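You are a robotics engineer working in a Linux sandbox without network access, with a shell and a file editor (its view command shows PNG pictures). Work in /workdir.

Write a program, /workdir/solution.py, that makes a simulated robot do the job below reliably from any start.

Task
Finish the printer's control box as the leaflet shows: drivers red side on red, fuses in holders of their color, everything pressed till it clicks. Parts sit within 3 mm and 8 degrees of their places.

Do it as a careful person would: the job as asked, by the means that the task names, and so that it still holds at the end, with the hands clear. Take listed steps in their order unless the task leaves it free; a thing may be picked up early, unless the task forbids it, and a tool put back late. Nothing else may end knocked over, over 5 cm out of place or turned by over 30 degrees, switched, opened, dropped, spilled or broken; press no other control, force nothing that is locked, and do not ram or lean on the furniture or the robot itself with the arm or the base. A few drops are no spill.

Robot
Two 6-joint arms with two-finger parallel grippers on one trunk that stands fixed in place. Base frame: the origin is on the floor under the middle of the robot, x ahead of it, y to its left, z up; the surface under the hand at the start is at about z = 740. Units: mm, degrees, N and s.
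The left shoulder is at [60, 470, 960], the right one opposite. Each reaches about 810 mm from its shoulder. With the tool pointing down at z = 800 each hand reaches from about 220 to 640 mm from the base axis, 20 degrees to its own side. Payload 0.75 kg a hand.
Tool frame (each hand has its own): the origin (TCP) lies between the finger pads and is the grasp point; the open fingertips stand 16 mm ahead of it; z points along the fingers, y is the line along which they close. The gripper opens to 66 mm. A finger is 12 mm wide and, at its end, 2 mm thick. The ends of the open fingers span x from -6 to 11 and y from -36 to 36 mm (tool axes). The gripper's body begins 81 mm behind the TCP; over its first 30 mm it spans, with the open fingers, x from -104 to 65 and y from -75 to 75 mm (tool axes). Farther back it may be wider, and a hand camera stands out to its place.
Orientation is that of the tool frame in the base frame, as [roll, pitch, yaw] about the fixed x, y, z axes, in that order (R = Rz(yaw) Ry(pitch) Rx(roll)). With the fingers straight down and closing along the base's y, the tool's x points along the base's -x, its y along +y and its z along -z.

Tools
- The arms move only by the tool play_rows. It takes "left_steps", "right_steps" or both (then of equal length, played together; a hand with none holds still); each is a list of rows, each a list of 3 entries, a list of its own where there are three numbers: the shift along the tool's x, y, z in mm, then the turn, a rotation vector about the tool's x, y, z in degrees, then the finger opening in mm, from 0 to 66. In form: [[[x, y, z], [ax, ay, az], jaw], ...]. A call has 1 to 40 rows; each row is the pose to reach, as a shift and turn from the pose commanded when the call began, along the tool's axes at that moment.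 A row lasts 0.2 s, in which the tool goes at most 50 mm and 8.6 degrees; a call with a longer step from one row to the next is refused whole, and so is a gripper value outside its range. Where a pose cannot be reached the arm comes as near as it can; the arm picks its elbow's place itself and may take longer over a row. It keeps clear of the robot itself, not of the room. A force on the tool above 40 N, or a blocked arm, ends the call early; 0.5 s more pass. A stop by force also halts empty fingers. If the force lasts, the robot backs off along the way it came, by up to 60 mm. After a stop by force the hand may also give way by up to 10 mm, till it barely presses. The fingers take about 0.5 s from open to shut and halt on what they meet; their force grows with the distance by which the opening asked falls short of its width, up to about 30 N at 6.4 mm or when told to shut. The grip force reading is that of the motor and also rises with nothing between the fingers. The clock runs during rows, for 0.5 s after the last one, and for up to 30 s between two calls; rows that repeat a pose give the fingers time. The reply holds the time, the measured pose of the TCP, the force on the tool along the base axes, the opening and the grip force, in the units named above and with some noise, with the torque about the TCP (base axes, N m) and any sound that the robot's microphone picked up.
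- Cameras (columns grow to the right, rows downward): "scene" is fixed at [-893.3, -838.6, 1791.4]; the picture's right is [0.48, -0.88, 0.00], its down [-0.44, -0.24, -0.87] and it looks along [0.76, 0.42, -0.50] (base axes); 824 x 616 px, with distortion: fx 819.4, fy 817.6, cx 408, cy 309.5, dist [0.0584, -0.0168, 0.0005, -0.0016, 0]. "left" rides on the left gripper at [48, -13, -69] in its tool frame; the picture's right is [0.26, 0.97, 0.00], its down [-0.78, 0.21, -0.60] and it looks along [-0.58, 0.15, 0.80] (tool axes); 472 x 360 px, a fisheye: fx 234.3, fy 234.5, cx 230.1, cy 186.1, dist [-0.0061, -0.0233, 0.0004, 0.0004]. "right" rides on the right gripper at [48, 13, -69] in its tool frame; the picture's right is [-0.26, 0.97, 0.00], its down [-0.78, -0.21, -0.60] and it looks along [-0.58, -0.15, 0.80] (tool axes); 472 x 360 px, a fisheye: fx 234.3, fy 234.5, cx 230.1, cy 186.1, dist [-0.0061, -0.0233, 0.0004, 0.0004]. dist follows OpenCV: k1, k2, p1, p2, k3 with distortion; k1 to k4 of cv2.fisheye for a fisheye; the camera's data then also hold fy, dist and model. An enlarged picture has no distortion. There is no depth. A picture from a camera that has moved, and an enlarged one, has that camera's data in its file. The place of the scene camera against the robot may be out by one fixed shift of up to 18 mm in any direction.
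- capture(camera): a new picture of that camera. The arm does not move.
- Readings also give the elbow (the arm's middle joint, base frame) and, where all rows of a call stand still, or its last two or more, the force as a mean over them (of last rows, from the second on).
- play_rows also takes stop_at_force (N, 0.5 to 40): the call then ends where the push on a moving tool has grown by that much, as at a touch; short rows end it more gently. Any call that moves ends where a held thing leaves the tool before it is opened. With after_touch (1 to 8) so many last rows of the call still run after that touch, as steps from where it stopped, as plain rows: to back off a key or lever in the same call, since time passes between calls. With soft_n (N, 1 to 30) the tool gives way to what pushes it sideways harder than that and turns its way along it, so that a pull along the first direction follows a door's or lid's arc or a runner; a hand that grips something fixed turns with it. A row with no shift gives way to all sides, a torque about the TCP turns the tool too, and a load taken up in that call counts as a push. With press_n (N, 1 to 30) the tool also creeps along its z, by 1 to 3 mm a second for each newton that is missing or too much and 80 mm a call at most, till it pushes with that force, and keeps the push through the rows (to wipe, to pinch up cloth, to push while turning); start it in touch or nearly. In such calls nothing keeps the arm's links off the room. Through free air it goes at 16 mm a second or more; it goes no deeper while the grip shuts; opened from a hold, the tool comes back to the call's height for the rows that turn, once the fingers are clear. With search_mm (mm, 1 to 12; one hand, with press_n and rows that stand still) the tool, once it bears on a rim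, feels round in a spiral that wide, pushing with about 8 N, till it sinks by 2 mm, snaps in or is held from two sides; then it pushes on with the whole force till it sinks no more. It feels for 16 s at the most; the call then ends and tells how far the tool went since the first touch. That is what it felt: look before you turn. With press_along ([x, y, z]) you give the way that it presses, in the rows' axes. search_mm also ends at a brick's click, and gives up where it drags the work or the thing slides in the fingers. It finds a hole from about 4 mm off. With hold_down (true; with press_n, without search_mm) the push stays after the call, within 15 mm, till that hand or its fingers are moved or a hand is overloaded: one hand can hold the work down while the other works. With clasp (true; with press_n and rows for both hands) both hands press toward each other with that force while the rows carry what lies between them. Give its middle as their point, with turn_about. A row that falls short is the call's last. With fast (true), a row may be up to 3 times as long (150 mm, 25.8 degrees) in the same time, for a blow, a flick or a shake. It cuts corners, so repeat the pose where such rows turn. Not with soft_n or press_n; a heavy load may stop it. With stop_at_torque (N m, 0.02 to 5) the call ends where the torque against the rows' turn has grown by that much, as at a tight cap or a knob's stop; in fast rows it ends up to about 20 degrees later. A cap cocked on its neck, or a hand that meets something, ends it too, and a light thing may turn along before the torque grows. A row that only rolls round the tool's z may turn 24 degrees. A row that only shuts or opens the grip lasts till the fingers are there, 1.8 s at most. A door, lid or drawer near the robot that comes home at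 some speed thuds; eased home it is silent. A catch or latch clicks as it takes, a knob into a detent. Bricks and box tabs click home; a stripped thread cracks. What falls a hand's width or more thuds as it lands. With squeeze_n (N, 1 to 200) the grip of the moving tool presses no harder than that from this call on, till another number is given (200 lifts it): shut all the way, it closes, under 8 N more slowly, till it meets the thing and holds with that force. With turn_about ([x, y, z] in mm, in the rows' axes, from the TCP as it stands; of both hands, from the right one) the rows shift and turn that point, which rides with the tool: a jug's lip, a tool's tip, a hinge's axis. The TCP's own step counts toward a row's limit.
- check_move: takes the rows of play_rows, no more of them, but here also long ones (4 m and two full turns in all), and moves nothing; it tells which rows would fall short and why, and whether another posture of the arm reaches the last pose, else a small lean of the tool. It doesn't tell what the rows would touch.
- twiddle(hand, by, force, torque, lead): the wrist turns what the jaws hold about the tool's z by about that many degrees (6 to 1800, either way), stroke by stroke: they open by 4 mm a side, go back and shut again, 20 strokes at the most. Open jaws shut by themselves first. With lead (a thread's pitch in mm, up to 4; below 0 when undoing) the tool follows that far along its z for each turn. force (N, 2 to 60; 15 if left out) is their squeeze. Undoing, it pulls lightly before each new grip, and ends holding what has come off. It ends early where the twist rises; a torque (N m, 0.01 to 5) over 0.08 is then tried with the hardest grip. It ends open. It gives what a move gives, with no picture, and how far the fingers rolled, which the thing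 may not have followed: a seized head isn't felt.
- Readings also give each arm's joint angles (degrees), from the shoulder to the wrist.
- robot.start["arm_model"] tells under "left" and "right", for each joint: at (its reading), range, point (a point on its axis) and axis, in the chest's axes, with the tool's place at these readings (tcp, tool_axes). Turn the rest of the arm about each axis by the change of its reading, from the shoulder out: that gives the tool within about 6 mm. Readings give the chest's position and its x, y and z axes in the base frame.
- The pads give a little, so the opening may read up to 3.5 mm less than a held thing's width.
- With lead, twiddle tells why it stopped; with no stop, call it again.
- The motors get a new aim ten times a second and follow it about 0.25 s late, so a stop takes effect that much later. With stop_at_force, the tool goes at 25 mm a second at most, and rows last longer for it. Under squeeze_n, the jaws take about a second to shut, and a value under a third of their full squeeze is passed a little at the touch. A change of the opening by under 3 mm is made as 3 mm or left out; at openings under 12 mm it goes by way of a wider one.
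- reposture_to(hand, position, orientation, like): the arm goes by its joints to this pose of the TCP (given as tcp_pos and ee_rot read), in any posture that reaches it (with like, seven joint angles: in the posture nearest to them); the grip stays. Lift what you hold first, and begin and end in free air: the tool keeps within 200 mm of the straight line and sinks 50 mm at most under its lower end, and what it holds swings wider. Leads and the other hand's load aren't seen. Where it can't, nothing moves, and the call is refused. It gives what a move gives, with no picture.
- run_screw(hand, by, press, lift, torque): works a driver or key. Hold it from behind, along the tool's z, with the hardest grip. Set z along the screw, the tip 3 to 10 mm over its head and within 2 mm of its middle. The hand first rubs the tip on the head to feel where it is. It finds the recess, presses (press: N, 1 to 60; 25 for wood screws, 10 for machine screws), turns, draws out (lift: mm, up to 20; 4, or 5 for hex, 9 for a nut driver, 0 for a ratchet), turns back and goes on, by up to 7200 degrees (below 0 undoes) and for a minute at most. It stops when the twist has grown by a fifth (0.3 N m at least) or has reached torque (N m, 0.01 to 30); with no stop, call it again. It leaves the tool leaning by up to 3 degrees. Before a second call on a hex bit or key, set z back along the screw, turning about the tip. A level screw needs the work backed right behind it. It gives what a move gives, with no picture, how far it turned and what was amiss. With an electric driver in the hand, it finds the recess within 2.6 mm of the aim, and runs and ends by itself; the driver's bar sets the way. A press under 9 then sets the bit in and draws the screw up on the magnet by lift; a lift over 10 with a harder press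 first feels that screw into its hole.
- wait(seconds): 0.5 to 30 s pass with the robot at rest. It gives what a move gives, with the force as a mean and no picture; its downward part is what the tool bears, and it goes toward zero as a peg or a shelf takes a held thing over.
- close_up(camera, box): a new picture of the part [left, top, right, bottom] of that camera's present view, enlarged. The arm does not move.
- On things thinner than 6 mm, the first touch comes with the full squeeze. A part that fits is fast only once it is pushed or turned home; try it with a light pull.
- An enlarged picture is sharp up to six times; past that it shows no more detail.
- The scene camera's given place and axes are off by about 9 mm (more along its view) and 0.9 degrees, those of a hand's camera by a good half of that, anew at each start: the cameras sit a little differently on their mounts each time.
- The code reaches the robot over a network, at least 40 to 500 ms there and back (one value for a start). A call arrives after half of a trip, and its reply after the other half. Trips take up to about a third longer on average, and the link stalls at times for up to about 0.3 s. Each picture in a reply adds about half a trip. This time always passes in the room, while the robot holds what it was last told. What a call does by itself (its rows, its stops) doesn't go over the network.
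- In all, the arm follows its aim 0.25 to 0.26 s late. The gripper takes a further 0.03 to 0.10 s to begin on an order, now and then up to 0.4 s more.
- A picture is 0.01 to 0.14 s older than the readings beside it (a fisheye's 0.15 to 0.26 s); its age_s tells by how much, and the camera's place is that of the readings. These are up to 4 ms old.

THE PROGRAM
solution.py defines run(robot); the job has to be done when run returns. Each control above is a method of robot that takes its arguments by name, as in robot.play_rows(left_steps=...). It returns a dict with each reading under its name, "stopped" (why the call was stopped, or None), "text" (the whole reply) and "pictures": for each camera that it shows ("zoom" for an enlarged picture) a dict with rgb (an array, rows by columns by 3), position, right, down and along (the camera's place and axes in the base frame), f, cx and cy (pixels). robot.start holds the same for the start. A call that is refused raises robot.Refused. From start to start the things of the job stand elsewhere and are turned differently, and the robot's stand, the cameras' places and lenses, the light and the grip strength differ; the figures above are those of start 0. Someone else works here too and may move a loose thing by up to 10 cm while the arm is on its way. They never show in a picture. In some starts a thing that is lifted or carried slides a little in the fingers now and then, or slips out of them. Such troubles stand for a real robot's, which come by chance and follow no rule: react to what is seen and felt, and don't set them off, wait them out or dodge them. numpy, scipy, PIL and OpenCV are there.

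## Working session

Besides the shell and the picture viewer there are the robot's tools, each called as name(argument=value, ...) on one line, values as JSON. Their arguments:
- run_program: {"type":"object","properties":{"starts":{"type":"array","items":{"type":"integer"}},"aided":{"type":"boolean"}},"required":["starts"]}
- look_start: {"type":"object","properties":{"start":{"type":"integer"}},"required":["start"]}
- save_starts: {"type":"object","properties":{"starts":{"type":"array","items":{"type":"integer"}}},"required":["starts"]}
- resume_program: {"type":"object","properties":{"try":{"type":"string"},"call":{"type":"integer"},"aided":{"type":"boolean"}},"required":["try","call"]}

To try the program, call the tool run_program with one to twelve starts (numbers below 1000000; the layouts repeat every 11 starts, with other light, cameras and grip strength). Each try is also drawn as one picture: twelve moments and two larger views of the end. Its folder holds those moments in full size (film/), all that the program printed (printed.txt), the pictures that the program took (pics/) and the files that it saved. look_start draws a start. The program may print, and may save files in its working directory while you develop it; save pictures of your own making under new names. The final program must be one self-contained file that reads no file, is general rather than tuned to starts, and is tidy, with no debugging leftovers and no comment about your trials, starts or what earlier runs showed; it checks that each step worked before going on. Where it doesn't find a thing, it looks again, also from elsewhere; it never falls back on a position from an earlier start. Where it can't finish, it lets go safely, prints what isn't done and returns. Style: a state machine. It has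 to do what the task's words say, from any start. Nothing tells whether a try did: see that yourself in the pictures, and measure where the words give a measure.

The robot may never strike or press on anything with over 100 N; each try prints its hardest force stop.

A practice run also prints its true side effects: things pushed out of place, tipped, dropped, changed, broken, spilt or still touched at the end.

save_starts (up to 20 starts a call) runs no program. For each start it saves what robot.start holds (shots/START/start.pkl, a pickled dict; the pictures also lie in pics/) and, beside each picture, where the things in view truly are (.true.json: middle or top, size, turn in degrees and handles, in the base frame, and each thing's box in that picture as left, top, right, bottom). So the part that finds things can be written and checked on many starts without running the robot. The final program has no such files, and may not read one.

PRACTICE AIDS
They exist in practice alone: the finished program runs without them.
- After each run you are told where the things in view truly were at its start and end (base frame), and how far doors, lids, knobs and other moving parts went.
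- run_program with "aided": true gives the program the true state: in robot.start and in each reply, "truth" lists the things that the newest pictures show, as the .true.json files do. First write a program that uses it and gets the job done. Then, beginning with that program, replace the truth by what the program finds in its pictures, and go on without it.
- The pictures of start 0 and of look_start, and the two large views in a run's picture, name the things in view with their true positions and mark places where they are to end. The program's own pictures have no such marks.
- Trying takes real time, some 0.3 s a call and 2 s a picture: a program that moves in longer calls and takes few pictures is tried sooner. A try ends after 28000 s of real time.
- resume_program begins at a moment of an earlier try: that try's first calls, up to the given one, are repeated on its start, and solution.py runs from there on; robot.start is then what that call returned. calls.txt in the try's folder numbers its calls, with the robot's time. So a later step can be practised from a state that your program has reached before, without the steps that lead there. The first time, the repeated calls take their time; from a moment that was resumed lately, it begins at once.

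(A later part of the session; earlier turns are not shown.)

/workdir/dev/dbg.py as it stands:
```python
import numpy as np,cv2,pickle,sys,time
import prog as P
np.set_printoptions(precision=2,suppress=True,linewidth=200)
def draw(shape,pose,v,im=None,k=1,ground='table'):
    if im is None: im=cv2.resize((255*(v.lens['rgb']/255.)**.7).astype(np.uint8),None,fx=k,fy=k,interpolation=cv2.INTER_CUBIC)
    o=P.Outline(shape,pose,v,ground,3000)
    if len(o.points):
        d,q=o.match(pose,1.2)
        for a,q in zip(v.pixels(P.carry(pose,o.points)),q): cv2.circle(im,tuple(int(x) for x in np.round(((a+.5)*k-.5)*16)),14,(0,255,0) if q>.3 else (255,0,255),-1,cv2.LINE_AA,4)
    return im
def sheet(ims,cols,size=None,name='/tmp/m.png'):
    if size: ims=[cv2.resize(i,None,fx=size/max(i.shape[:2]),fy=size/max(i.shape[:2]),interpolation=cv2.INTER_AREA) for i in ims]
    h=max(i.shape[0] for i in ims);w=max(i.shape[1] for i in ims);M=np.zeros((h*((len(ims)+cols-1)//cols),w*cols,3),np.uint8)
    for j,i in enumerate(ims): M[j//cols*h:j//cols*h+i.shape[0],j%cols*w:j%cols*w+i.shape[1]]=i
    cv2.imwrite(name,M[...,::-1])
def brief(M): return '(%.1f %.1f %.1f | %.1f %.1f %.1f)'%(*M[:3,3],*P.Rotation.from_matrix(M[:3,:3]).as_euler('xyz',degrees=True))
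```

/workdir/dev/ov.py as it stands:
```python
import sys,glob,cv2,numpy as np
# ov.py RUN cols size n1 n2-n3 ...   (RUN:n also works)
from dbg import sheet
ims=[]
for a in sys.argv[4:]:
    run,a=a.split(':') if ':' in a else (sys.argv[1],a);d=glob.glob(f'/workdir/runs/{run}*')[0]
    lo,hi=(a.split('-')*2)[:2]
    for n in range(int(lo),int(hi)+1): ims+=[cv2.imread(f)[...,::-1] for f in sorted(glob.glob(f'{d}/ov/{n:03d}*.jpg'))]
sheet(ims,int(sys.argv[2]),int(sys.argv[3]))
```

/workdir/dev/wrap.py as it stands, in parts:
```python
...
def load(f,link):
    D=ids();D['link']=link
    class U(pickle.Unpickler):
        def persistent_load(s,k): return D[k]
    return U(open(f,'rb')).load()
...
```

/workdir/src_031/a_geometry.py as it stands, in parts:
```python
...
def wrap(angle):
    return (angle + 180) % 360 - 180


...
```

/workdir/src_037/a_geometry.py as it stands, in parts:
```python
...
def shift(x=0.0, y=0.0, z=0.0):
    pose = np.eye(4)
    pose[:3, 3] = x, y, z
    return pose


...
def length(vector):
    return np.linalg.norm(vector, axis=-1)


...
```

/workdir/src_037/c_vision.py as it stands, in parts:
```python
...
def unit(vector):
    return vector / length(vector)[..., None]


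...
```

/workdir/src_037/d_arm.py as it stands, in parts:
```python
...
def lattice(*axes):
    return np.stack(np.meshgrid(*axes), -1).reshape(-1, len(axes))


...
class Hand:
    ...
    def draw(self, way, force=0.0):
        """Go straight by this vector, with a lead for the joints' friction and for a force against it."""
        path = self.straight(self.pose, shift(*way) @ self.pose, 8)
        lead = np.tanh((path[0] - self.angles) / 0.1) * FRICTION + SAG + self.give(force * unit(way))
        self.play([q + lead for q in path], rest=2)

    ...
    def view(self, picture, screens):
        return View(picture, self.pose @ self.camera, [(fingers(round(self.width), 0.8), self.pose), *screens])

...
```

```bash
cd /workdir; cat src/a_geometry.py | sed -n 1,80p; grep -n "DRIVER\|FUSE" src/b_shapes.py; sed -n '/^def driver/,/^def fuse/p' src/b_shapes.py | head -50; ls runs | tail -15; cat dev/sum.sh dev/mk.sh; cat dev/wrap.py
```

```text
"""Finishes the printer's control box: stepper drivers, fuses, cover and knob.

The arms reach straight down only near their shoulders, and the small parts lie on their sides.
So the box is slid to where one arm (the fitter) reaches all of it, and the other arm (the helper)
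picks each part up and hands it over upright. Every fine move is measured with the hand cameras,
by fitting a solid model to the picture. Lengths are in mm, angles in degrees, forces in N.
"""
import copy
import functools
import itertools
from collections import Counter
from dataclasses import dataclass

import cv2
import numpy as np
from scipy.optimize import least_squares
from scipy.spatial.transform import Rotation

# ---------------------------------------------------------------------------------------------
# Poses, as 4 x 4 matrices
# ---------------------------------------------------------------------------------------------


def shift(x=0.0, y=0.0, z=0.0):
    pose = np.eye(4)
    pose[:3, 3] = x, y, z
    return pose


def turn(x=0.0, y=0.0, z=0.0):
    """The pose turned by this rotation vector."""
    pose = np.eye(4)
    pose[:3, :3] = cv2.Rodrigues(np.radians(np.array([x, y, z], float)))[0]
    return pose


def inverse(pose):
    back = np.eye(4)
    back[:3, :3] = pose[:3, :3].T
    back[:3, 3] = -pose[:3, 3] @ pose[:3, :3]
    return back


def carry(pose, points):
    return np.asarray(points, float) @ pose[:3, :3].T + pose[:3, 3]


def placed(pose, position):
    """The same orientation at another position."""
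    moved = pose.copy()
    moved[:3, 3] = position
    return moved


def gap(start, end):
    """Shift and rotation vector from one pose to another, in the axes of the first."""
    step = inverse(start) @ end
    return np.r_[step[:3, 3], Rotation.from_matrix(step[:3, :3]).as_rotvec(degrees=True)]


def nudge(step):
    return shift(*step[:3]) @ turn(*step[3:])


def heading(vector):
    return np.degrees(np.arctan2(vector[1], vector[0]))


def length(vector):
    return np.linalg.norm(vector, axis=-1)


def pointing(yaw, tilt=0.0):
    """Hand orientation: fingers down, camera side away from `yaw`, tips leaning toward it."""
    return turn(z=yaw) @ turn(y=180 - tilt)


157:DRIVER_SEATS = [(x, 22, 55.24) for x in (-63, -35, -7, 21)]
158:FUSE_SEATS = {"red": (47, 22, 55.73), "yellow": (69, 22, 55.73)}
166:      for x, y, z in DRIVER_SEATS for side, paint in ((-6.35, "red"), (6.35, "black"))),
167:    *((x, 49.3, 12.3, 5.7, (BOARD_TOP, 51.5), "white") for x, _, _ in DRIVER_SEATS),
168:    *((x, y, 8.8, 22.76, (BOARD_TOP, z), paint) for paint, (x, y, z) in FUSE_SEATS.items()),
192:DRIVER = Shape([
201:FUSES = {
207:    for paint in FUSE_SEATS
036_start40
036_start41
036_start42
036_start43
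037_start44
037_start45
037_start46
037_start47
037_start48
037_start49
037_start50
037_start51
037_start52
037_start53
037_start54
#!/bin/bash
# dev/sum.sh RUN : one line per start: states' milestones and troubles
for d in /workdir/runs/$1_start*; do echo "== $(basename $d): $(grep -E "heard (pop|[^s])|^!!|^RELEASE|^END|Error" $d/log.txt | cut -c1-90 | sed 's/ t[0-9]* real.*//; s/ {.*//; s/^ *//; s/RELEASE c/R/; s/the //g' | tr '\n' ';')"; done
#!/bin/bash
# dev/mk.sh "<args of wrap.run>" : builds and writes a dev solution.py
cd /workdir; ./build.sh; (cd dev; python3 -c "import prog") || exit 1
printf "import sys; sys.path.insert(0,'/workdir/dev')\nimport wrap\ndef run(robot): wrap.run(robot,$1)\n" > solution.py
"""dev wrapper: logs, overlays, pickles for resume"""
import sys,os,pickle,time,io,json,traceback
import numpy as np,cv2
import prog as P, dbg
from dbg import brief
np.set_printoptions(precision=1,suppress=True,linewidth=200)
N=[0];CALLS=[0];J=[None];LOG=[]
def log(*a):
    s=' '.join(map(str,a));LOG.append(s);open('log.txt','a').write(s+'\n')
def name(sh):
    for k,v in list(vars(P).items())+[('FUSE'+c[0],s) for c,s in P.FUSES.items()]:
        if v is sh: return k
    return 'BOX+' if sh.radius>100 else 'fingers'
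def save(sh,pose,views,score,tag,ground='table'):
    N[0]+=1;os.makedirs('ov',exist_ok=True)
    ims=[dbg.draw(sh,pose,v,ground=ground) for v in views]
    for i,im in enumerate(ims):
        cv2.putText(im,'%d %s %s %.2f'%(N[0],tag,name(sh),score),(4,24),0,.7,(255,255,0),2)
        cv2.imwrite('ov/%03d%s.jpg'%(N[0],'ab'[i] if len(ims)>1 else ''),im[...,::-1],[1,92])
    log('   #%d c%d %s %s %.2f %s'%(N[0],CALLS[0],tag,name(sh),score,brief(pose)))
_r=P.recognise
def recognise(sh,v,*a,**k):
    X,s=_r(sh,v,*a,**k);f=sys._getframe(1);save(sh,X,[v],s,(f.f_back.f_back if f.f_back.f_code.co_name=='g' else f.f_back).f_code.co_name[:12]);return X,s
P.recognise=recognise
_b=P.best_fit
def best_fit(sh,p,g,views,*a,**k):
    X,s=_b(sh,p,g,views,*a,**k);save(sh,X,views,s,'fit','any');return X,s
P.best_fit=best_fit
def record(fn):
    f=getattr(P,fn)
    def g(*a,**k):
        r=f(*a,**k);os.makedirs('rec',exist_ok=True);I={id(v):k for k,v in ids().items()}
        class K(pickle.Pickler):
            def persistent_id(s,o): return I.get(id(o))
            def reducer_override(s,o): return (P.View,(o.lens,o.camera,o.screens)) if isinstance(o,P.View) else NotImplemented
        K(open('rec/%03d.pkl'%N[0],'wb')).dump((fn,sys._getframe(1).f_code.co_name,a,k,r));return r
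    setattr(P,fn,g)
record('follow');record('best_fit')
_c=P.Link.call
def call(self,n,**a):
    CALLS[0]+=1;t=time.time();r=_c(self,n,**a);T[n]=T.get(n,0)+time.time()-t
    truth(r)
    if r.get('heard'): log('   c%d heard'%CALLS[0],r['heard'])
    if r.get('stopped'): log('   c%d stopped'%CALLS[0],r['stopped'])
    if 'out of reach' in r['text']: i=r['text'].index('out of reach');log('   c%d'%CALLS[0],r['text'][max(0,i-80):i+160])
    return r
T={}
P.Link.call=call
def trace(cls,n,fmt):
    f=getattr(cls,n)
    def g(self,*a,**k):
        t=time.time()
        try: r=f(self,*a,**k)
        except P.Trouble: log('  ',n,'failed',fmt(self,a,None));raise
        log('  ',n,fmt(self,a,r));return r
    g.__name__=n;setattr(cls,n,g)
def F(h): return np.array(h.link.latest[h.side+'_wrist_force'])
trace(P.Hand,'line_up',lambda h,a,r:'c%d %s miss %s'%(CALLS[0],h.side,P.gap(a[0],h.pose)))
trace(P.Hand,'glide',lambda h,a,r:'miss %s dq %s'%(P.gap(a[0],h.pose)[:3],(10*(h.angles-h.joints(a[0]))).round().astype(int)))
trace(P.Job,'close_on',lambda j,a,r:'c%d %s miss %s w %.1f F %s'%(CALLS[0],a[0].hand.side,P.gap(a[1],a[0].hand.pose),a[0].hand.width,F(a[0].hand))+' op %.0f'%a[0].opening)
trace(P.Job,'measure_seating',lambda j,a,r:'c%d %s F %s hold %s'%(CALLS[0],r,F(j.planner.fitter),brief(j.planner.fitter.hold)))
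trace(P.Hand,'push',lambda h,a,r:'%s %s z %.1f F %s'%(a[1],a[2] if len(a)>2 else '',h.pose[2,3],F(h)))
trace(P.Job,'measure_hold',lambda j,a,r:'%s w %.1f'%(brief(a[0].hold),a[0].width))
_ca=P.calibrate_arms
def ca(h,s):
    r=_ca(h,s);len(s)>=8 and log('   calib',r[1],brief(r[0]),h[0].error[:6],h[1].error[:6]);return r
P.calibrate_arms=ca
def ids():
    d={k:v for k,v in vars(P).items() if isinstance(v,(P.Kind,P.Shape))}
    d.update({'FK'+k:v for k,v in P.FUSE_KINDS.items()});d.update({'FS'+k:v for k,v in P.FUSES.items()});return d
def dump(job,state):
    I={id(v):k for k,v in ids().items()};I[id(job.link)]='link'
    class K(pickle.Pickler):
        def persistent_id(s,o): return I.get(id(o))
    os.makedirs('marks',exist_ok=True);K(open('marks/%d.pkl'%CALLS[0],'wb')).dump((job,state.__name__,N[0],{k:v for k,v in job.link.latest.items() if k not in('pictures','truth')}))
def load(f,link):
    D=ids();D['link']=link
    class U(pickle.Unpickler):
        def persistent_load(s,k): return D[k]
    return U(open(f,'rb')).load()
TRUTH={}
def truth(r):
    for d in r.get('truth') or ():
        if any(k in d['name'] for k in('driver','fuse','knob','cover','control')):
            c=np.array(d['centre']);k=(d['name'],*np.round(c/2))
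            if k not in TRUTH and TRUTH.get('on'): log('   TRUE',d['name'],c,'yaw',d['yaw'],'tilt',d['tilt'])
            TRUTH[k]=1
def inject(steps,seed):
    rng=np.random.default_rng(seed);A=P.Job.align;R=P.Job.release;seen=set();popped=set()
    def align(j):
        n=len(j.bench.fitted);f=j.planner.fitter
        if n in steps and n not in seen:
            seen.add(n);k=f.load.kind;off=rng.normal(0,rng.choice([1,3,10]),2);z=rng.uniform(k.entry+2,k.entry+(14 if rng.random()<.6 else 40))
            if f.load.shape.large: off=off.clip(-4,4);z=max(z,25)
            f.line_up(P.shift(*off,z)@j.bench.box.pose@j.seat@P.inverse(f.hold),-P.UP,9,1);log('   INJECT drop',k.name,off,'z %.0f'%z);TRUTH['on']=1
            t,f.load=f.load,None;f.grip(f.width+12);f.draw(30*P.UP);f.load=t;f.grip(0)
        TRUTH['on']=0
        return A(j)
    def release(j):
        n=len(j.bench.fitted);f=j.planner.fitter
        if -n in steps and n and n not in popped:
            popped.add(n);part=f.load;log('   INJECT pop');TRUTH['on']=1;f.draw(5*P.UP,force=3);f.relax();part.pose=j.bench.box.pose@j.seat;j.bench.add(part);j.let_go(f);j.bench.fit(part);j.link.popped=True;return j.choose
        return R(j)
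    P.Job.align=align;P.Job.release=release
def upgrade(job):
    job.__dict__.setdefault('standing',False)
    B=job.bench;job.__dict__.setdefault('discord',0*P.UP)
    if 'fitted' not in B.__dict__: B.fitted=P.STEPS[:8-len(B.steps)];B.steps=P.STEPS[8-len(B.steps):]
    if B.box: B.box.shape=B.assembly()
def run(robot,drops=None,mark=None,limit=1500,stop=None,state=None):
    t0=time.time()
    if mark and robot.start['time_s']>0:
        link=P.Link(robot);job,st,N[0],link.latest=load(mark,link);CALLS[0]=int(os.path.basename(mark)[:-4]);state=getattr(job,state or st)
        upgrade(job)
    else: job=P.Job(robot);state=job.wake
    J[0]=job
    if drops:
        seed=int(robot.start['pictures']['scene']['rgb'].sum());inject(drops[seed%len(drops)],seed)
    try:
      while state and CALLS[0]<limit and not(stop and stop(job,state)):
        dump(job,state);log('%s c%d t%.0f real%.0f'%(state.__name__.upper(),CALLS[0],job.link.latest['time_s'],time.time()-t0))
        out=sys.stdout;sys.stdout=b=io.StringIO();was=state
        try: state=job.advance(state)
        finally: sys.stdout=out
        if b.getvalue(): log('!!',b.getvalue().strip());print('c%d'%CALLS[0],b.getvalue().strip())
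        if was.__name__=='plan' and state and state.__name__=='pick':
            g=job.grasp;log('   plan',g.hand.side,g.use,g.thing.kind.name,brief(g.pose),'tilt %.0f'%np.degrees(np.arccos(-g.pose[2,2].clip(-1,1))),'skew %.0f'%P.length(P.gap(g.thing.pose,g.pose@g.hold)[3:]),'w',g.grip.width,g.opening,'slide',job.slide)
      if state: dump(job,state)
    except Exception: log(traceback.format_exc());print(traceback.format_exc()[-600:])
    log('END c%d real %.0f'%(CALLS[0],time.time()-t0),{k:round(v) for k,v in T.items()});print('end c%d left %d real %.0f'%(CALLS[0],len(job.bench.steps)+len(job.skipped),time.time()-t0))
```

```bash
cd /workdir; head -70 runs/037_start46/log.txt | cut -c1-200
```

```text
WAKE c0 t0 real0
   #1 c5 fit fingers 0.77 (-4.8 4.0 5.9 | -0.0 -0.0 0.0)
   #2 c8 fit fingers 0.67 (2.9 -1.0 -3.4 | 0.0 0.0 0.0)
SEARCH c8 t14 real22
   #3 c12 identify BOX+ 0.78 (547.1 -3.1 729.1 | -1.5 -0.3 -91.0)
   #4 c12 identify BOX+ 0.78 (547.1 -3.2 729.1 | -1.4 -0.3 -91.0)
CALIBRATE c12 t21 real36
   #5 c14 calibrate BOX+ 0.72 (553.5 -2.8 728.5 | -1.3 0.1 -91.4)
   #6 c16 calibrate BOX+ 0.74 (554.8 5.9 743.1 | 0.6 0.3 -90.1)
   #7 c18 calibrate BOX+ 0.74 (551.2 -2.7 738.1 | -0.3 0.5 -90.6)
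   #8 c20 calibrate BOX+ 0.76 (551.7 -3.0 739.8 | -0.1 0.2 -90.0)
   #9 c23 calibrate BOX+ 0.74 (540.9 3.9 732.2 | -2.7 -1.4 -88.4)
   #10 c25 calibrate BOX+ 0.71 (543.2 8.3 734.2 | -2.0 1.0 -90.1)
   #11 c27 calibrate BOX+ 0.69 (549.2 0.0 739.5 | 0.4 -0.2 -90.2)
   #12 c29 calibrate BOX+ 0.77 (549.4 1.5 740.6 | 0.1 -0.0 -90.0)
   calib [0.6 0.3 0.4 0.2 1.1 0.4 0.4 0.6] (549.2 0.5 740.0 | 0.0 0.0 -90.0) [-1.3  0.2  0.   3.6 -1.5 -0.9] [ 0.4 -0.2  0.5 -1.1 -1.1 -0.5]
SEARCH c29 t69 real123
   #13 c34 identify COVER 0.84 (548.5 -393.3 740.0 | 0.2 -0.0 -96.2)
   #14 c34 identify COVER 0.84 (548.4 -393.3 740.0 | 0.1 -0.1 -96.3)
   #15 c37 identify RACK 0.79 (651.2 207.5 739.8 | 0.3 1.3 89.0)
   #16 c38 identify DRIVER 0.74 (578.3 -130.3 749.5 | 179.3 -76.1 20.1)
   #17 c39 identify DRIVER 0.64 (627.3 120.1 749.5 | 179.7 -76.1 121.0)
   #18 c40 identify DRIVER 0.30 (715.8 -161.2 748.8 | 168.6 75.5 -20.3)
   #19 c41 identify DRIVER 0.25 (679.7 19.9 745.7 | 1.7 2.3 -88.1)
   #20 c44 identify KNOB 0.68 (346.3 -0.6 743.6 | -0.5 -1.0 51.2)
   #21 c45 identify DRIVER 0.77 (316.9 145.1 749.2 | 179.7 -76.7 -141.8)
   #22 c46 identify DRIVER 0.78 (369.2 57.5 749.4 | 177.9 -76.6 -164.8)
   #23 c54 identify FUSEy 0.78 (477.7 202.9 743.0 | 49.8 -87.4 121.8)
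   #24 c61 identify FUSEr 0.80 (618.5 268.6 740.5 | -18.8 -88.5 -32.5)
CHOOSE c61 t124 real242
PLAN c61 t124 real242
   plan right move driver (582.9 -128.1 743.6 | -179.8 24.0 -148.5) tilt 24 skew 12 w 20.4 38.4 slide [-123.4 -157.4    0. ]
PICK c61 t124 real247
   #25 c64 inspect DRIVER 0.80 (578.0 -129.7 751.1 | 179.8 -76.2 19.6)
   line_up c66 right miss [-0.3  0.5  1.1 -0.1  0.   0.3]
   glide miss [-2.7  1.4 -4.6] dq [ 1 -6  2  0  1 -1]
   glide miss [-3.3  1.2 -4. ] dq [ 1 -4 -1  3  2 -3]
   close_on c69 right miss [-4.9  8.6 -3.4 -0.6 -0.7 -0.7] w 19.1 F [-6.8 -3.1  8.3] op 38
   #26 c71 measure_hold DRIVER 0.58 (569.8 -128.0 774.8 | 153.2 -73.1 54.1)
   measure_hold (2.9 -2.1 -7.2 | -13.7 51.0 169.7) w 18.9
SET_DOWN c71 t149 real285
   #27 c73 measure_hold DRIVER 0.64 (279.7 61.1 776.5 | 172.2 -76.0 127.8)
   measure_hold (3.0 -2.4 -7.0 | -21.6 50.6 167.7) w 18.9
   line_up c75 right miss [ 2.7  0.3  3.7 -0.2  0.5  0.3]
   glide miss [-5.7 -1.2 -7.6] dq [-1 -7 -2  7  4 -5]
CHOOSE c79 t174 real332
PLAN c79 t174 real332
   plan right pull box (571.5 -25.2 792.0 | 180.0 -32.0 80.0) tilt 32 skew 10 w 22.3 39.63333333333333 slide [-123.4 -157.4    0. ]
PICK c79 t174 real334
   #28 c82 inspect BOX+ 0.72 (548.3 -2.1 738.8 | 0.8 0.4 -90.1)
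   line_up c86 right miss [ 1.1 -1.1  0.8 -0.  -0.1  0.1]
   glide miss [ 2.5  4.9 -7.2] dq [-4 -4 -6 -1  6  2]
   glide miss [ 2.6  5.4 -7.2] dq [-4 -5 -3 -1  2 -1]
   close_on c90 right miss [ 3.1  4.  -6.8  0.1  0.2 -0.3] w 22.3 F [-14.5 -11.1   5.6] op 40
PULL c90 t202 real377
   #29 c95 inspect BOX+ 0.72 (428.5 -160.9 738.2 | 0.4 1.3 -98.5)
CHOOSE c95 t214 real407
PLAN c95 t214 real407
   plan left pass driver (367.0 57.1 741.8 | 179.5 0.0 -166.8) tilt 0 skew 0 w 20.4 34.4 slide None
PICK c95 t214 real408
   #30 c98 inspect DRIVER 0.81 (370.4 57.4 751.5 | 179.2 -76.6 -166.4)
   line_up c102 left miss [ 1.1 -0.   0.8 -0.1  0.1 -0.1]
   glide miss [ 1.3  0.  -0.7] dq [-1  0 -1  0  3 -2]
   close_on c104 left miss [ 0.3 -0.6 -0.3  0.  -0.1 -0.1] w 19.5 F [ 0.9 -0.3  0.9] op 34
   #31 c106 measure_hold DRIVER 0.75 (366.6 63.5 777.2 | 166.8 -77.4 -151.5)
   measure_hold (-2.6 0.7 -7.4 | -4.5 77.2 -7.1) w 19.5
HAND_OVER c106 t244 real451
   #32 c110 hand_over DRIVER 0.50 (359.5 184.3 814.1 | 8.0 -42.7 69.2)
   line_up c112 right miss [-0.8  0.3  0.5 -0.3  0.  -0. ]
   glide miss [ 0.4  0.2 -0.4] dq [-1 -2  6  6 -5 -6]
```

```bash
cd /workdir; sed -n 70,150p runs/037_start46/log.txt | cut -c1-160 | grep -v "glide\|line_up"; sed -n 190,208p src/b_shapes.py; cd dev; python3 ov.py 037_start46 4 400 30-41
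```

```text
   close_on failed c114 right miss [ 0.8  2.6  0.6 -0.2 -0.   0.5] w 14.5 F [ -5.6 -11.8   0.3] op 25
!! hand_over: the right hand closed to 14.5 mm, not 9.0 mm
RECOVER c114 t270 real497
!! recover: reposture_to was refused: it found no way there; nothing moved
RECOVER c117 t274 real504
   #33 c124 measure_hold DRIVER 0.53 (358.9 205.9 846.7 | 12.4 -46.2 61.1)
   measure_hold (-2.0 0.8 -7.5 | -5.1 74.9 -7.2) w 19.5
CHOOSE c124 t283 real523
HAND_OVER c124 t283 real523
   #34 c128 hand_over DRIVER 0.64 (482.6 89.8 801.0 | -20.3 -53.3 97.0)
   close_on failed c133 right miss [-0.2  2.3  0.6 -0.2 -0.2  0.5] w 14.5 F [-1.7 -2.1  3.2] op 25
!! hand_over: the right hand closed to 14.5 mm, not 9.0 mm
RECOVER c133 t314 real578
!! recover: reposture_to was refused: it found no way there; nothing moved
RECOVER c136 t318 real583
   #35 c143 measure_hold DRIVER 0.61 (471.1 112.4 814.3 | -7.8 -57.7 86.8)
   measure_hold (-2.4 0.9 -7.0 | -2.9 74.6 -4.6) w 19.5
CHOOSE c143 t328 real603
SET_DOWN c143 t328 real603
   #36 c146 measure_hold DRIVER 0.57 (432.6 107.3 775.0 | -168.7 -78.0 129.3)
   measure_hold (-2.0 0.4 -7.8 | 6.5 74.6 5.6) w 19.5
CHOOSE c151 t352 real650
PLAN c151 t352 real650
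   plan left pass driver (433.5 103.9 743.8 | -177.4 -8.0 139.3) tilt 8 skew 0 w 20.4 34.4 slide None
PICK c151 t352 real650
   #37 c153 inspect DRIVER 0.82 (436.0 102.2 750.5 | -179.6 -76.4 139.2)
   close_on c156 left miss [ 0.6 -0.5  0.2  0.2  0.1  0. ] w 19.5 F [-3.2  3.6  3.9] op 34
   #38 c158 measure_hold DRIVER 0.69 (429.4 109.3 773.7 | 178.6 -79.2 141.1)
   measure_hold (-2.6 0.3 -7.8 | -1.0 68.9 -1.1) w 19.5
HAND_OVER c158 t363 real670
   #39 c161 hand_over DRIVER 0.68 (396.5 160.9 819.2 | 9.0 -51.8 71.2)
   close_on failed c164 right miss [ 0.4  1.6  0.8 -0.1  0.   0.2] w 14.5 F [-5.1 -7.9  3.3] op 25
!! hand_over: the right hand closed to 14.5 mm, not 9.0 mm
RECOVER c164 t384 real710
!! recover: reposture_to was refused: it found no way there; nothing moved
RECOVER c167 t388 real718
   #40 c174 measure_hold DRIVER 0.62 (386.1 184.4 846.5 | 19.6 -54.1 66.0)
   measure_hold (-2.7 0.3 -7.9 | 1.8 68.9 1.8) w 19.5
CHOOSE c174 t397 real740
HAND_OVER c174 t397 real740
   #41 c178 hand_over DRIVER 0.67 (457.2 37.9 805.0 | 9.9 -52.0 61.0)
   close_on failed c182 right miss [-0.1  2.   0.6 -0.  -0.2  0.3] w 14.5 F [-3.5 -4.   2.8] op 25
!! hand_over: the right hand closed to 14.5 mm, not 9.0 mm
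RECOVER c182 t422 real788
!! recover: reposture_to was refused: it found no way there; nothing moved
RECOVER c185 t426 real796
!! recover: reposture_to was refused: it found no way there; nothing moved
RECOVER c188 t429 real804
   c190 stopped stopped in row 3 (left hand): the force on the tool passed its limit at 40 N (the readings are from after the stop) (hand on the other arm); the
!! recover: the left hand stopped: stopped in row 3 (left hand): the force on the tool passed its limit at 40 N (the readings are from after the stop) (hand on 
RECOVER c190 t432 real811
!! recover: reposture_to was refused: it found no way there; nothing moved
RECOVER c193 t435 real819
   c195 stopped stopped in row 6 (left hand): the force on the tool passed its limit at 40 N (the readings are from after the stop) (hand on the other arm); the
!! recover: the left hand stopped: stopped in row 6 (left hand): the force on the tool passed its limit at 40 N (the readings are from after the stop) (hand on 
RECOVER c195 t438 real827
!! recover: reposture_to was refused: it found no way there; nothing moved
RECOVER c198 t442 real836
   #42 c205 measure_hold DRIVER 0.57 (431.6 86.9 848.3 | 34.6 -48.4 44.7)
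   measure_hold (-4.8 0.3 -5.7 | 2.4 76.8 4.7) w 19.5
CHOOSE c205 t452 real860
SET_DOWN c205 t452 real860
   #43 c208 measure_hold DRIVER 0.49 (409.7 86.9 764.3 | -179.2 -79.2 127.9)
   measure_hold (-4.9 0.3 -5.7 | 2.1 77.2 4.4) w 19.5
CHOOSE c213 t477 real912
PLAN c213 t477 real912
   plan left pass driver (315.9 144.3 741.9 | 179.9 8.0 -142.1) tilt 8 skew 0 w 20.4 34.4 slide None
PICK c213 t477 real913
    *(block(7 * i, 3, 2.5, 18, (55, 56.1), "black") for i in range(-4, 5)),
])
DRIVER = Shape([
    *(block(x, 0, 2.5, 20.3, z, paint)
      for x, paint in ((-6.35, "red"), (6.35, "black")) for z in ((0, 2.5), (4.1, 4.5))),
    block(0, 0, 15.2, 20.4, (2.5, 4.1), "white"),
    block(0, 0, 9, 14, (4.65, 6), "grey"),
    block(0, 0, 8, 13.9, (6, 17.05), "black"),
    *(block(x, 0, 1, 14, (6, 17.1), "grey") for x in (-4, -2, 0, 2, 4)),
    *(block(x, (i - 3.5) * 2.54, 0.6, 0.6, (-5.5, 0), "gold") for x in (-6.35, 6.35) for i in range(8)),
])
FUSES = {
    paint: Shape([
        block(0, 0, 4.9, 18.4, (0, 10.7), paint),
        block(0, 0, 5.9, 19.1, (10.7, 12.6), paint),
        *(block(0, y, 0.65, 5.4, (-6.6, 0), "grey") for y in (-4.8, 4.8)),
    ])
    for paint in FUSE_SEATS
}
```

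View /tmp/m.png

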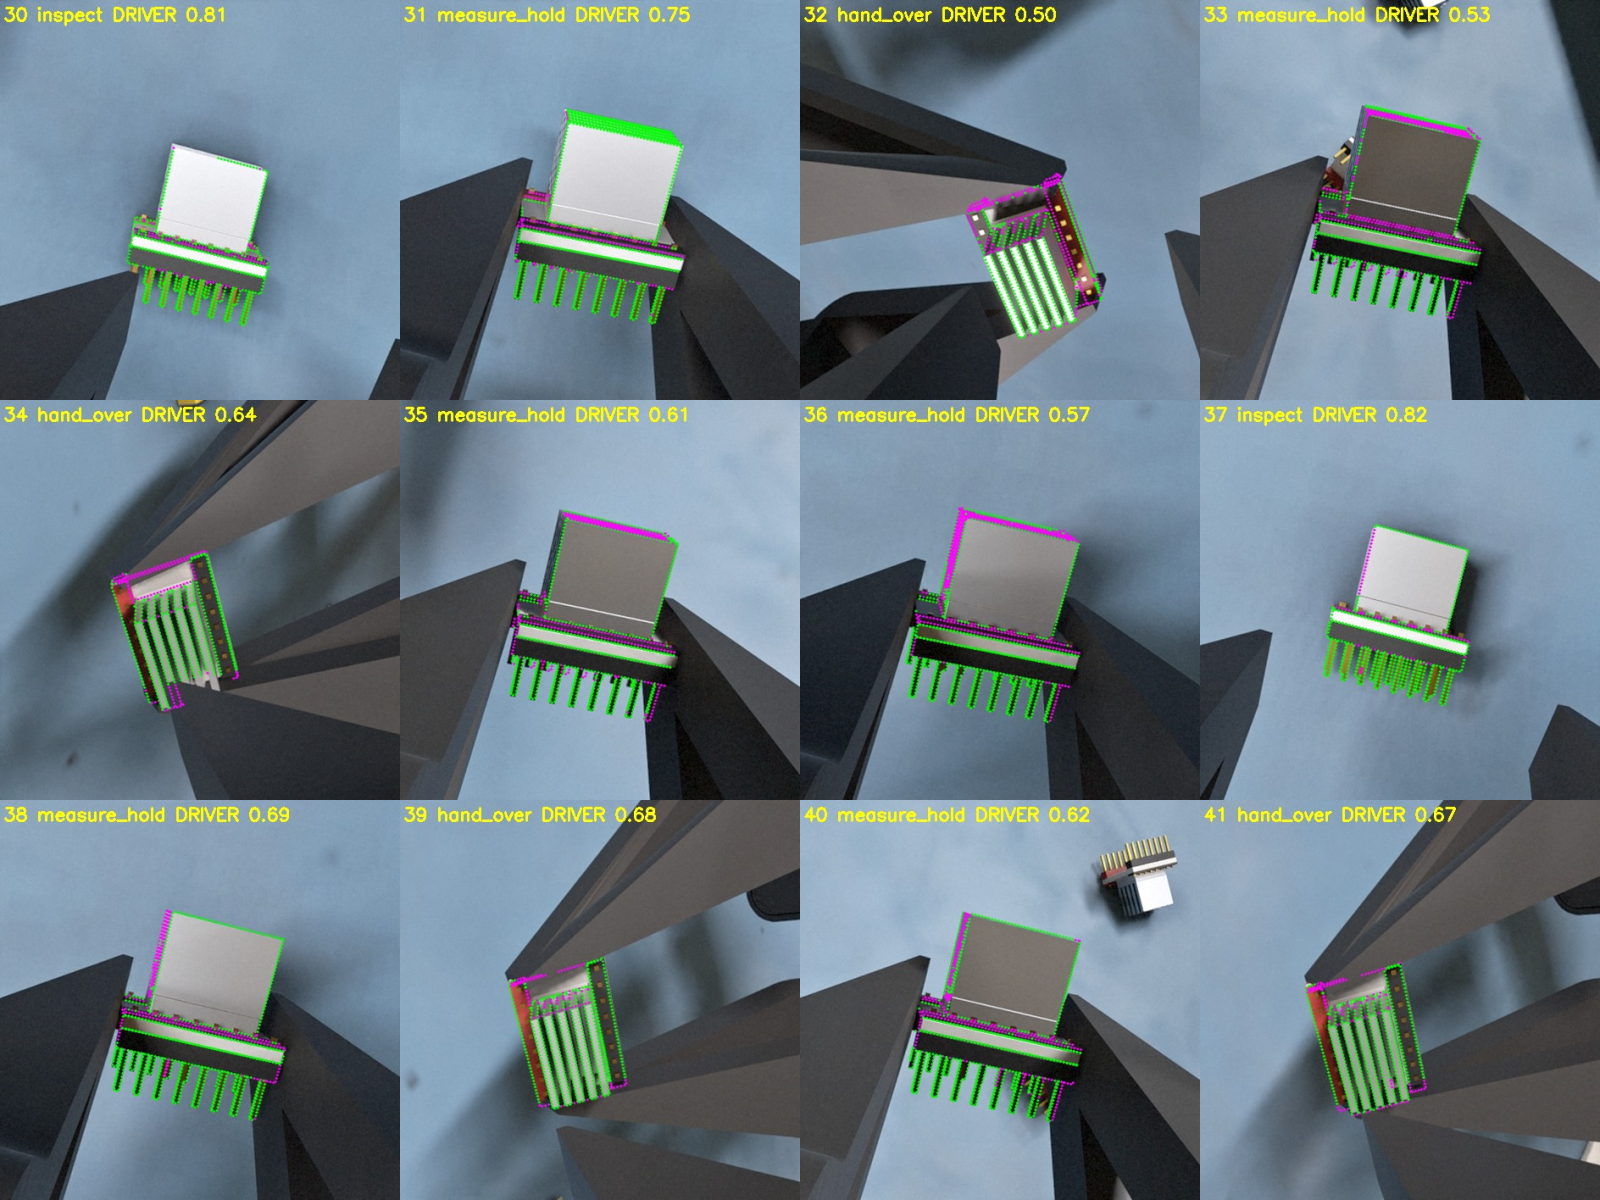

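```bash
cd /workdir/dev; python3 ov.py 037_start46 2 800 1-2; grep -h "fit fingers" ../runs/03[67]_start*/log.txt | awk '{print $5,$6,$7,$8}' | tr -d '(' | sort -n | tr '\n' ';'; sed -n '/^def fingers/,/^def solid_hull/p' ../src/b_shapes.py | head -50
```

```text
0.56 1.7 -6.4 -7.2;0.63 1.6 -6.4 -6.9;0.67 2.9 -1.0 -3.4;0.73 5.4 2.0 -2.8;0.75 0.6 0.6 -2.7;0.75 7.5 -1.8 -6.9;0.76 -0.2 -1.1 4.1;0.76 -2.2 0.8 0.3;0.76 -3.9 3.5 -2.7;0.76 -5.1 1.4 -3.7;0.77 -1.0 2.0 -1.5;0.77 -2.8 -7.6 9.2;0.77 -4.8 4.0 5.9;0.77 1.3 1.9 -4.0;0.77 2.4 -0.0 -3.3;0.77 4.0 -0.3 0.9;0.78 -0.1 -3.2 3.1;0.78 -11.8 -0.1 6.8;0.78 -2.3 4.2 1.6;0.78 -4.7 -0.3 7.0;0.78 0.5 1.8 -8.1;0.78 0.7 -3.7 6.3;0.78 1.0 -6.1 10.1;0.78 5.3 2.7 -9.5;0.78 8.5 -6.2 -8.3;0.78 8.8 -2.5 -3.3;0.79 -2.1 -1.3 -4.8;0.79 -5.7 -2.9 1.4;0.79 0.7 -0.4 6.1;0.79 1.9 2.8 2.6;0.79 2.0 2.9 -0.8;0.80 -2.5 -7.9 3.7;0.80 2.3 -1.9 1.6;0.81 -1.4 0.2 5.5;0.81 -2.4 -2.3 2.2;0.81 1.8 2.1 -5.3;0.81 5.8 -6.3 -1.2;0.81 9.5 0.6 -5.9;0.81 9.8 -7.0 -15.1;0.82 -0.2 0.9 -7.2;0.82 0.5 -2.5 4.2;0.82 2.1 -1.7 -0.4;0.82 3.5 1.7 4.9;0.82 4.1 -0.6 0.9;0.84 7.0 -1.7 -2.6;def fingers(opening, pad=0.0):
    """Both fingers in the hand's frame, whose origin lies between their very ends."""
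    def ring(side, x, y, z):
        x, y = (x[0] - pad, x[1] + pad), side * (opening / 2 + np.array([y[0] - pad, y[1] + pad]))
        return [(x[0], y[0], z), (x[1], y[0], z), (x[1], y[1], z), (x[0], y[1], z)]

    solids = []
    for side in (1, -1):
        tip = [ring(side, (-19.6, 12.8), (4.0, 19.4), -40), ring(side, (-5, 5), (-0.1, 1.6), pad)]
        root = [ring(side, (-40, 22), (3, 32), -76), ring(side, (-21, 14), (3, 21), -38)]
        solids += [(np.array(tip, float), "black"), (np.array(root, float), "hidden")]
    return Shape(solids)


@functools.lru_cache
def gripper(opening, outward):
    """The fingers with the camera, the body and the wrist behind them."""
    return Shape(fingers(opening).solids + [
        block(45, -13 * outward, 32, 36, (-100, -72), "hidden"),
        block(-22, 0, 170, 150, (-160, -97), "hidden"),
        drum(0, 0, (50, 50), (-260, -160), "hidden", 8),
    ])


# The box, its origin on the table under its middle. Each part's own origin lies where it seats.
DRIVER_SEATS = [(x, 22, 55.24) for x in (-63, -35, -7, 21)]
FUSE_SEATS = {"red": (47, 22, 55.73), "yellow": (69, 22, 55.73)}
COVER_SEAT = (0, 0, 40)
SHAFT, SHAFT_TOP = (60, -31), 88
BOARD_TOP, COVER_TOP = 47, 78

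# What stands on the board, as the arguments of block().
FITTINGS = [
    *((x + side, y, 4.15, 22.3, (BOARD_TOP, z), paint)
      for x, y, z in DRIVER_SEATS for side, paint in ((-6.35, "red"), (6.35, "black"))),
    *((x, 49.3, 12.3, 5.7, (BOARD_TOP, 51.5), "white") for x, _, _ in DRIVER_SEATS),
    *((x, y, 8.8, 22.76, (BOARD_TOP, z), paint) for paint, (x, y, z) in FUSE_SEATS.items()),
    (-33, -31, 53.6, 23.6, (BOARD_TOP, 56.6), "black"),
    (20, -32, 16, 16, (BOARD_TOP, 48.5), "black"),
    (*SHAFT, 11, 11, (BOARD_TOP, 54), "grey"),
]
BOX = Shape([
    block(0, 0, 140, 80, (0, 5), "hidden"),
    block(0, 0, 174, 114, (5, 38), "slate"),
    block(0, 0, 186, 126, (38, 40), "grey"),
    block(0, 0, 179, 119, (40, 44.5), "grey"),
    block(0, 0, 179, 119, (44.5, 46.8), "grey", 2.5),
    block(0, 0, 172.4, 112.6, (46, 46.9), "black"),
    block(0, 0, 168, 108, (46, BOARD_TOP), "green"),
    block(-33, -31, 46.4, 16.2, (56, 56.7), "navy"),
```

View /tmp/m.png

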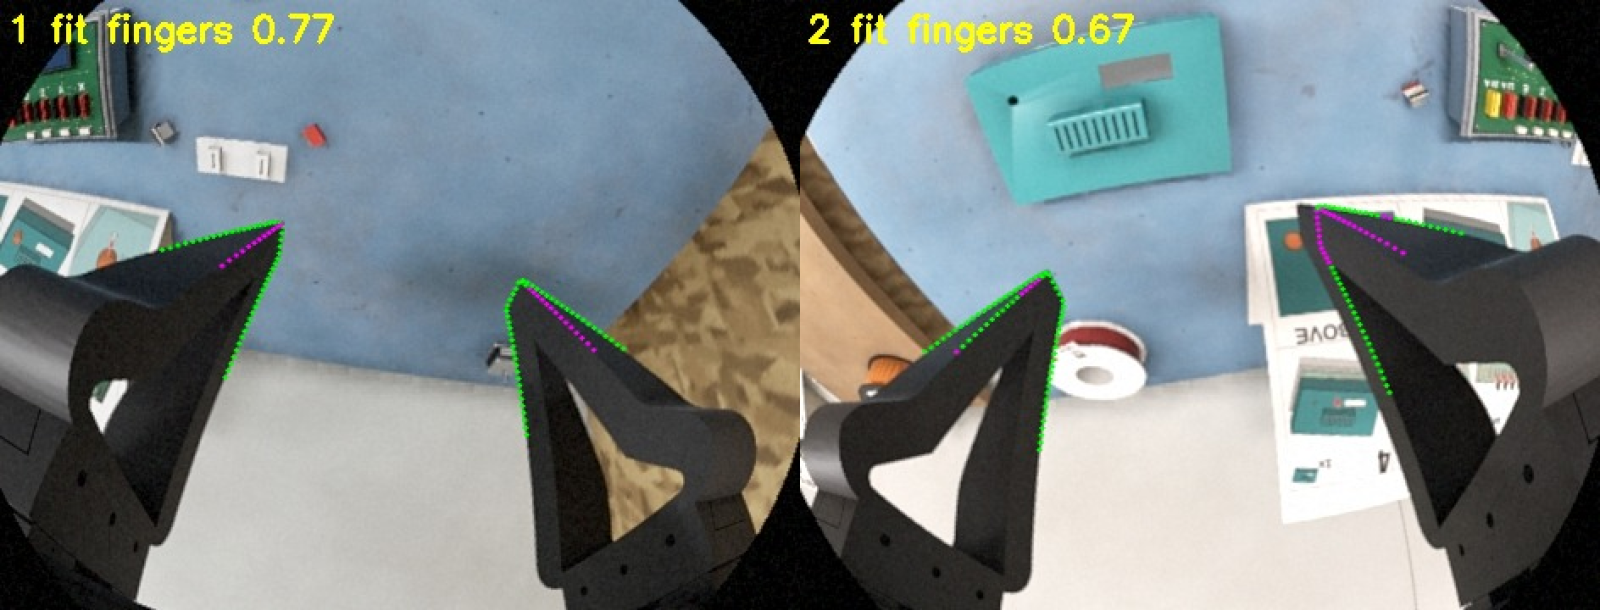

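```bash
cd /workdir/dev; cat > t_cal.py <<'E'
import glob,time,numpy as np,prog as P,wrap,dbg,sys
bf=wrap._b
for f in sorted(glob.glob('../runs/03[67]_start*/rec/00[123].pkl')):
    fn,who,a,k,r=wrap.load(f,None)
    if who!='calibrate_camera': continue
    sh,prior,g,views,spread=a;view=views[0]
    sight=P.unit(-view.eye);t=time.time()
    G=[P.shift(*sight*d+(x,y,0)) for x,y,d in P.lattice((-9,-3,3,9),(-9,-3,3,9),(-14,-7,0,7,14))]
    tried=[P.fit(sh,s,views,spread,(10,6,3.5,2,1.2),"any",prior,250) for s in G]
    X,s=max(tried,key=lambda o:o[1])
    n=sum(P.length(T[:3,3]-X[:3,3])<1 for T,_ in tried)
    sec=max([sc for T,sc in tried if P.length(T[:3,3]-X[:3,3])>2]+[0])
    d=P.length(X[:3,3]-r[0][:3,3])
    if d>0.5 or n<15 or s-sec<0.08: print(f[8:],'old %.2f'%r[1],r[0][:3,3],'new %.2f'%s,X[:3,3],'n',n,'second %.2f'%sec,'%.1fs'%(time.time()-t))
E
OMP_NUM_THREADS=1 python3 t_cal.py
```

```text
036_start43/rec/001.pkl old 0.56 [ 1.7 -6.4 -7.2] new 0.56 [ 1.7 -6.4 -7. ] n 44 second 0.52 1.3s
037_start46/rec/002.pkl old 0.67 [ 2.9 -1.  -3.4] new 0.65 [ 3.  -1.  -3.4] n 24 second 0.60 1.3s
```

```bash
cd /workdir/dev; cat > t_cal2.py <<'E'
import glob,time,numpy as np,prog as P,wrap,dbg,sys,cv2
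ims=[]
for f in ['../runs/037_start46/rec/002.pkl','../runs/036_start43/rec/001.pkl']:
    fn,who,a,k,r=wrap.load(f,None)
    sh,prior,g,views,spread=a;view=views[0]
    sight=P.unit(-view.eye);t=time.time()
    G=[P.shift(*sight*d+(x,y,0)) for x,y,d in P.lattice((-12,-6,0,6,12),(-12,-6,0,6,12),(-24,-16,-8,0,8,16,24))]
    tried=sorted([P.fit(sh,s,views,(20,20,20,.1,.1,.1),(10,6,3.5,2,1.2),"any",prior,250) for s in G],key=lambda o:-o[1])
    out=[]
    for T,s in tried:
        if all(P.length(T[:3,3]-U[:3,3])>1.5 for U,_ in out): out.append((T,s))
    for T,s in out[:3]:
        print(f[8:],'%.2f'%s,T[:3,3],sum(P.length(T[:3,3]-U[:3,3])<1 for U,_ in tried))
        ims.append(cv2.resize(dbg.draw(sh,T,view,ground='any'),(640,488)))
cv2.imwrite('/tmp/m.png',np.vstack([np.hstack(ims[:3]),np.hstack(ims[3:])])[...,::-1])
E
OMP_NUM_THREADS=1 python3 t_cal2.py
```

```text
037_start46/rec/002.pkl 0.67 [ 2.9 -1.  -3.4] 18
037_start46/rec/002.pkl 0.60 [ 0.9 -3.7  3.5] 34
037_start46/rec/002.pkl 0.54 [-2.  -2.7 11.7] 2
036_start43/rec/001.pkl 0.56 [ 1.7 -6.4 -7.1] 58
036_start43/rec/001.pkl 0.52 [-0.1 -4.6 -1.2] 20
036_start43/rec/001.pkl 0.50 [-0.5 -4.2  0.2] 1
```

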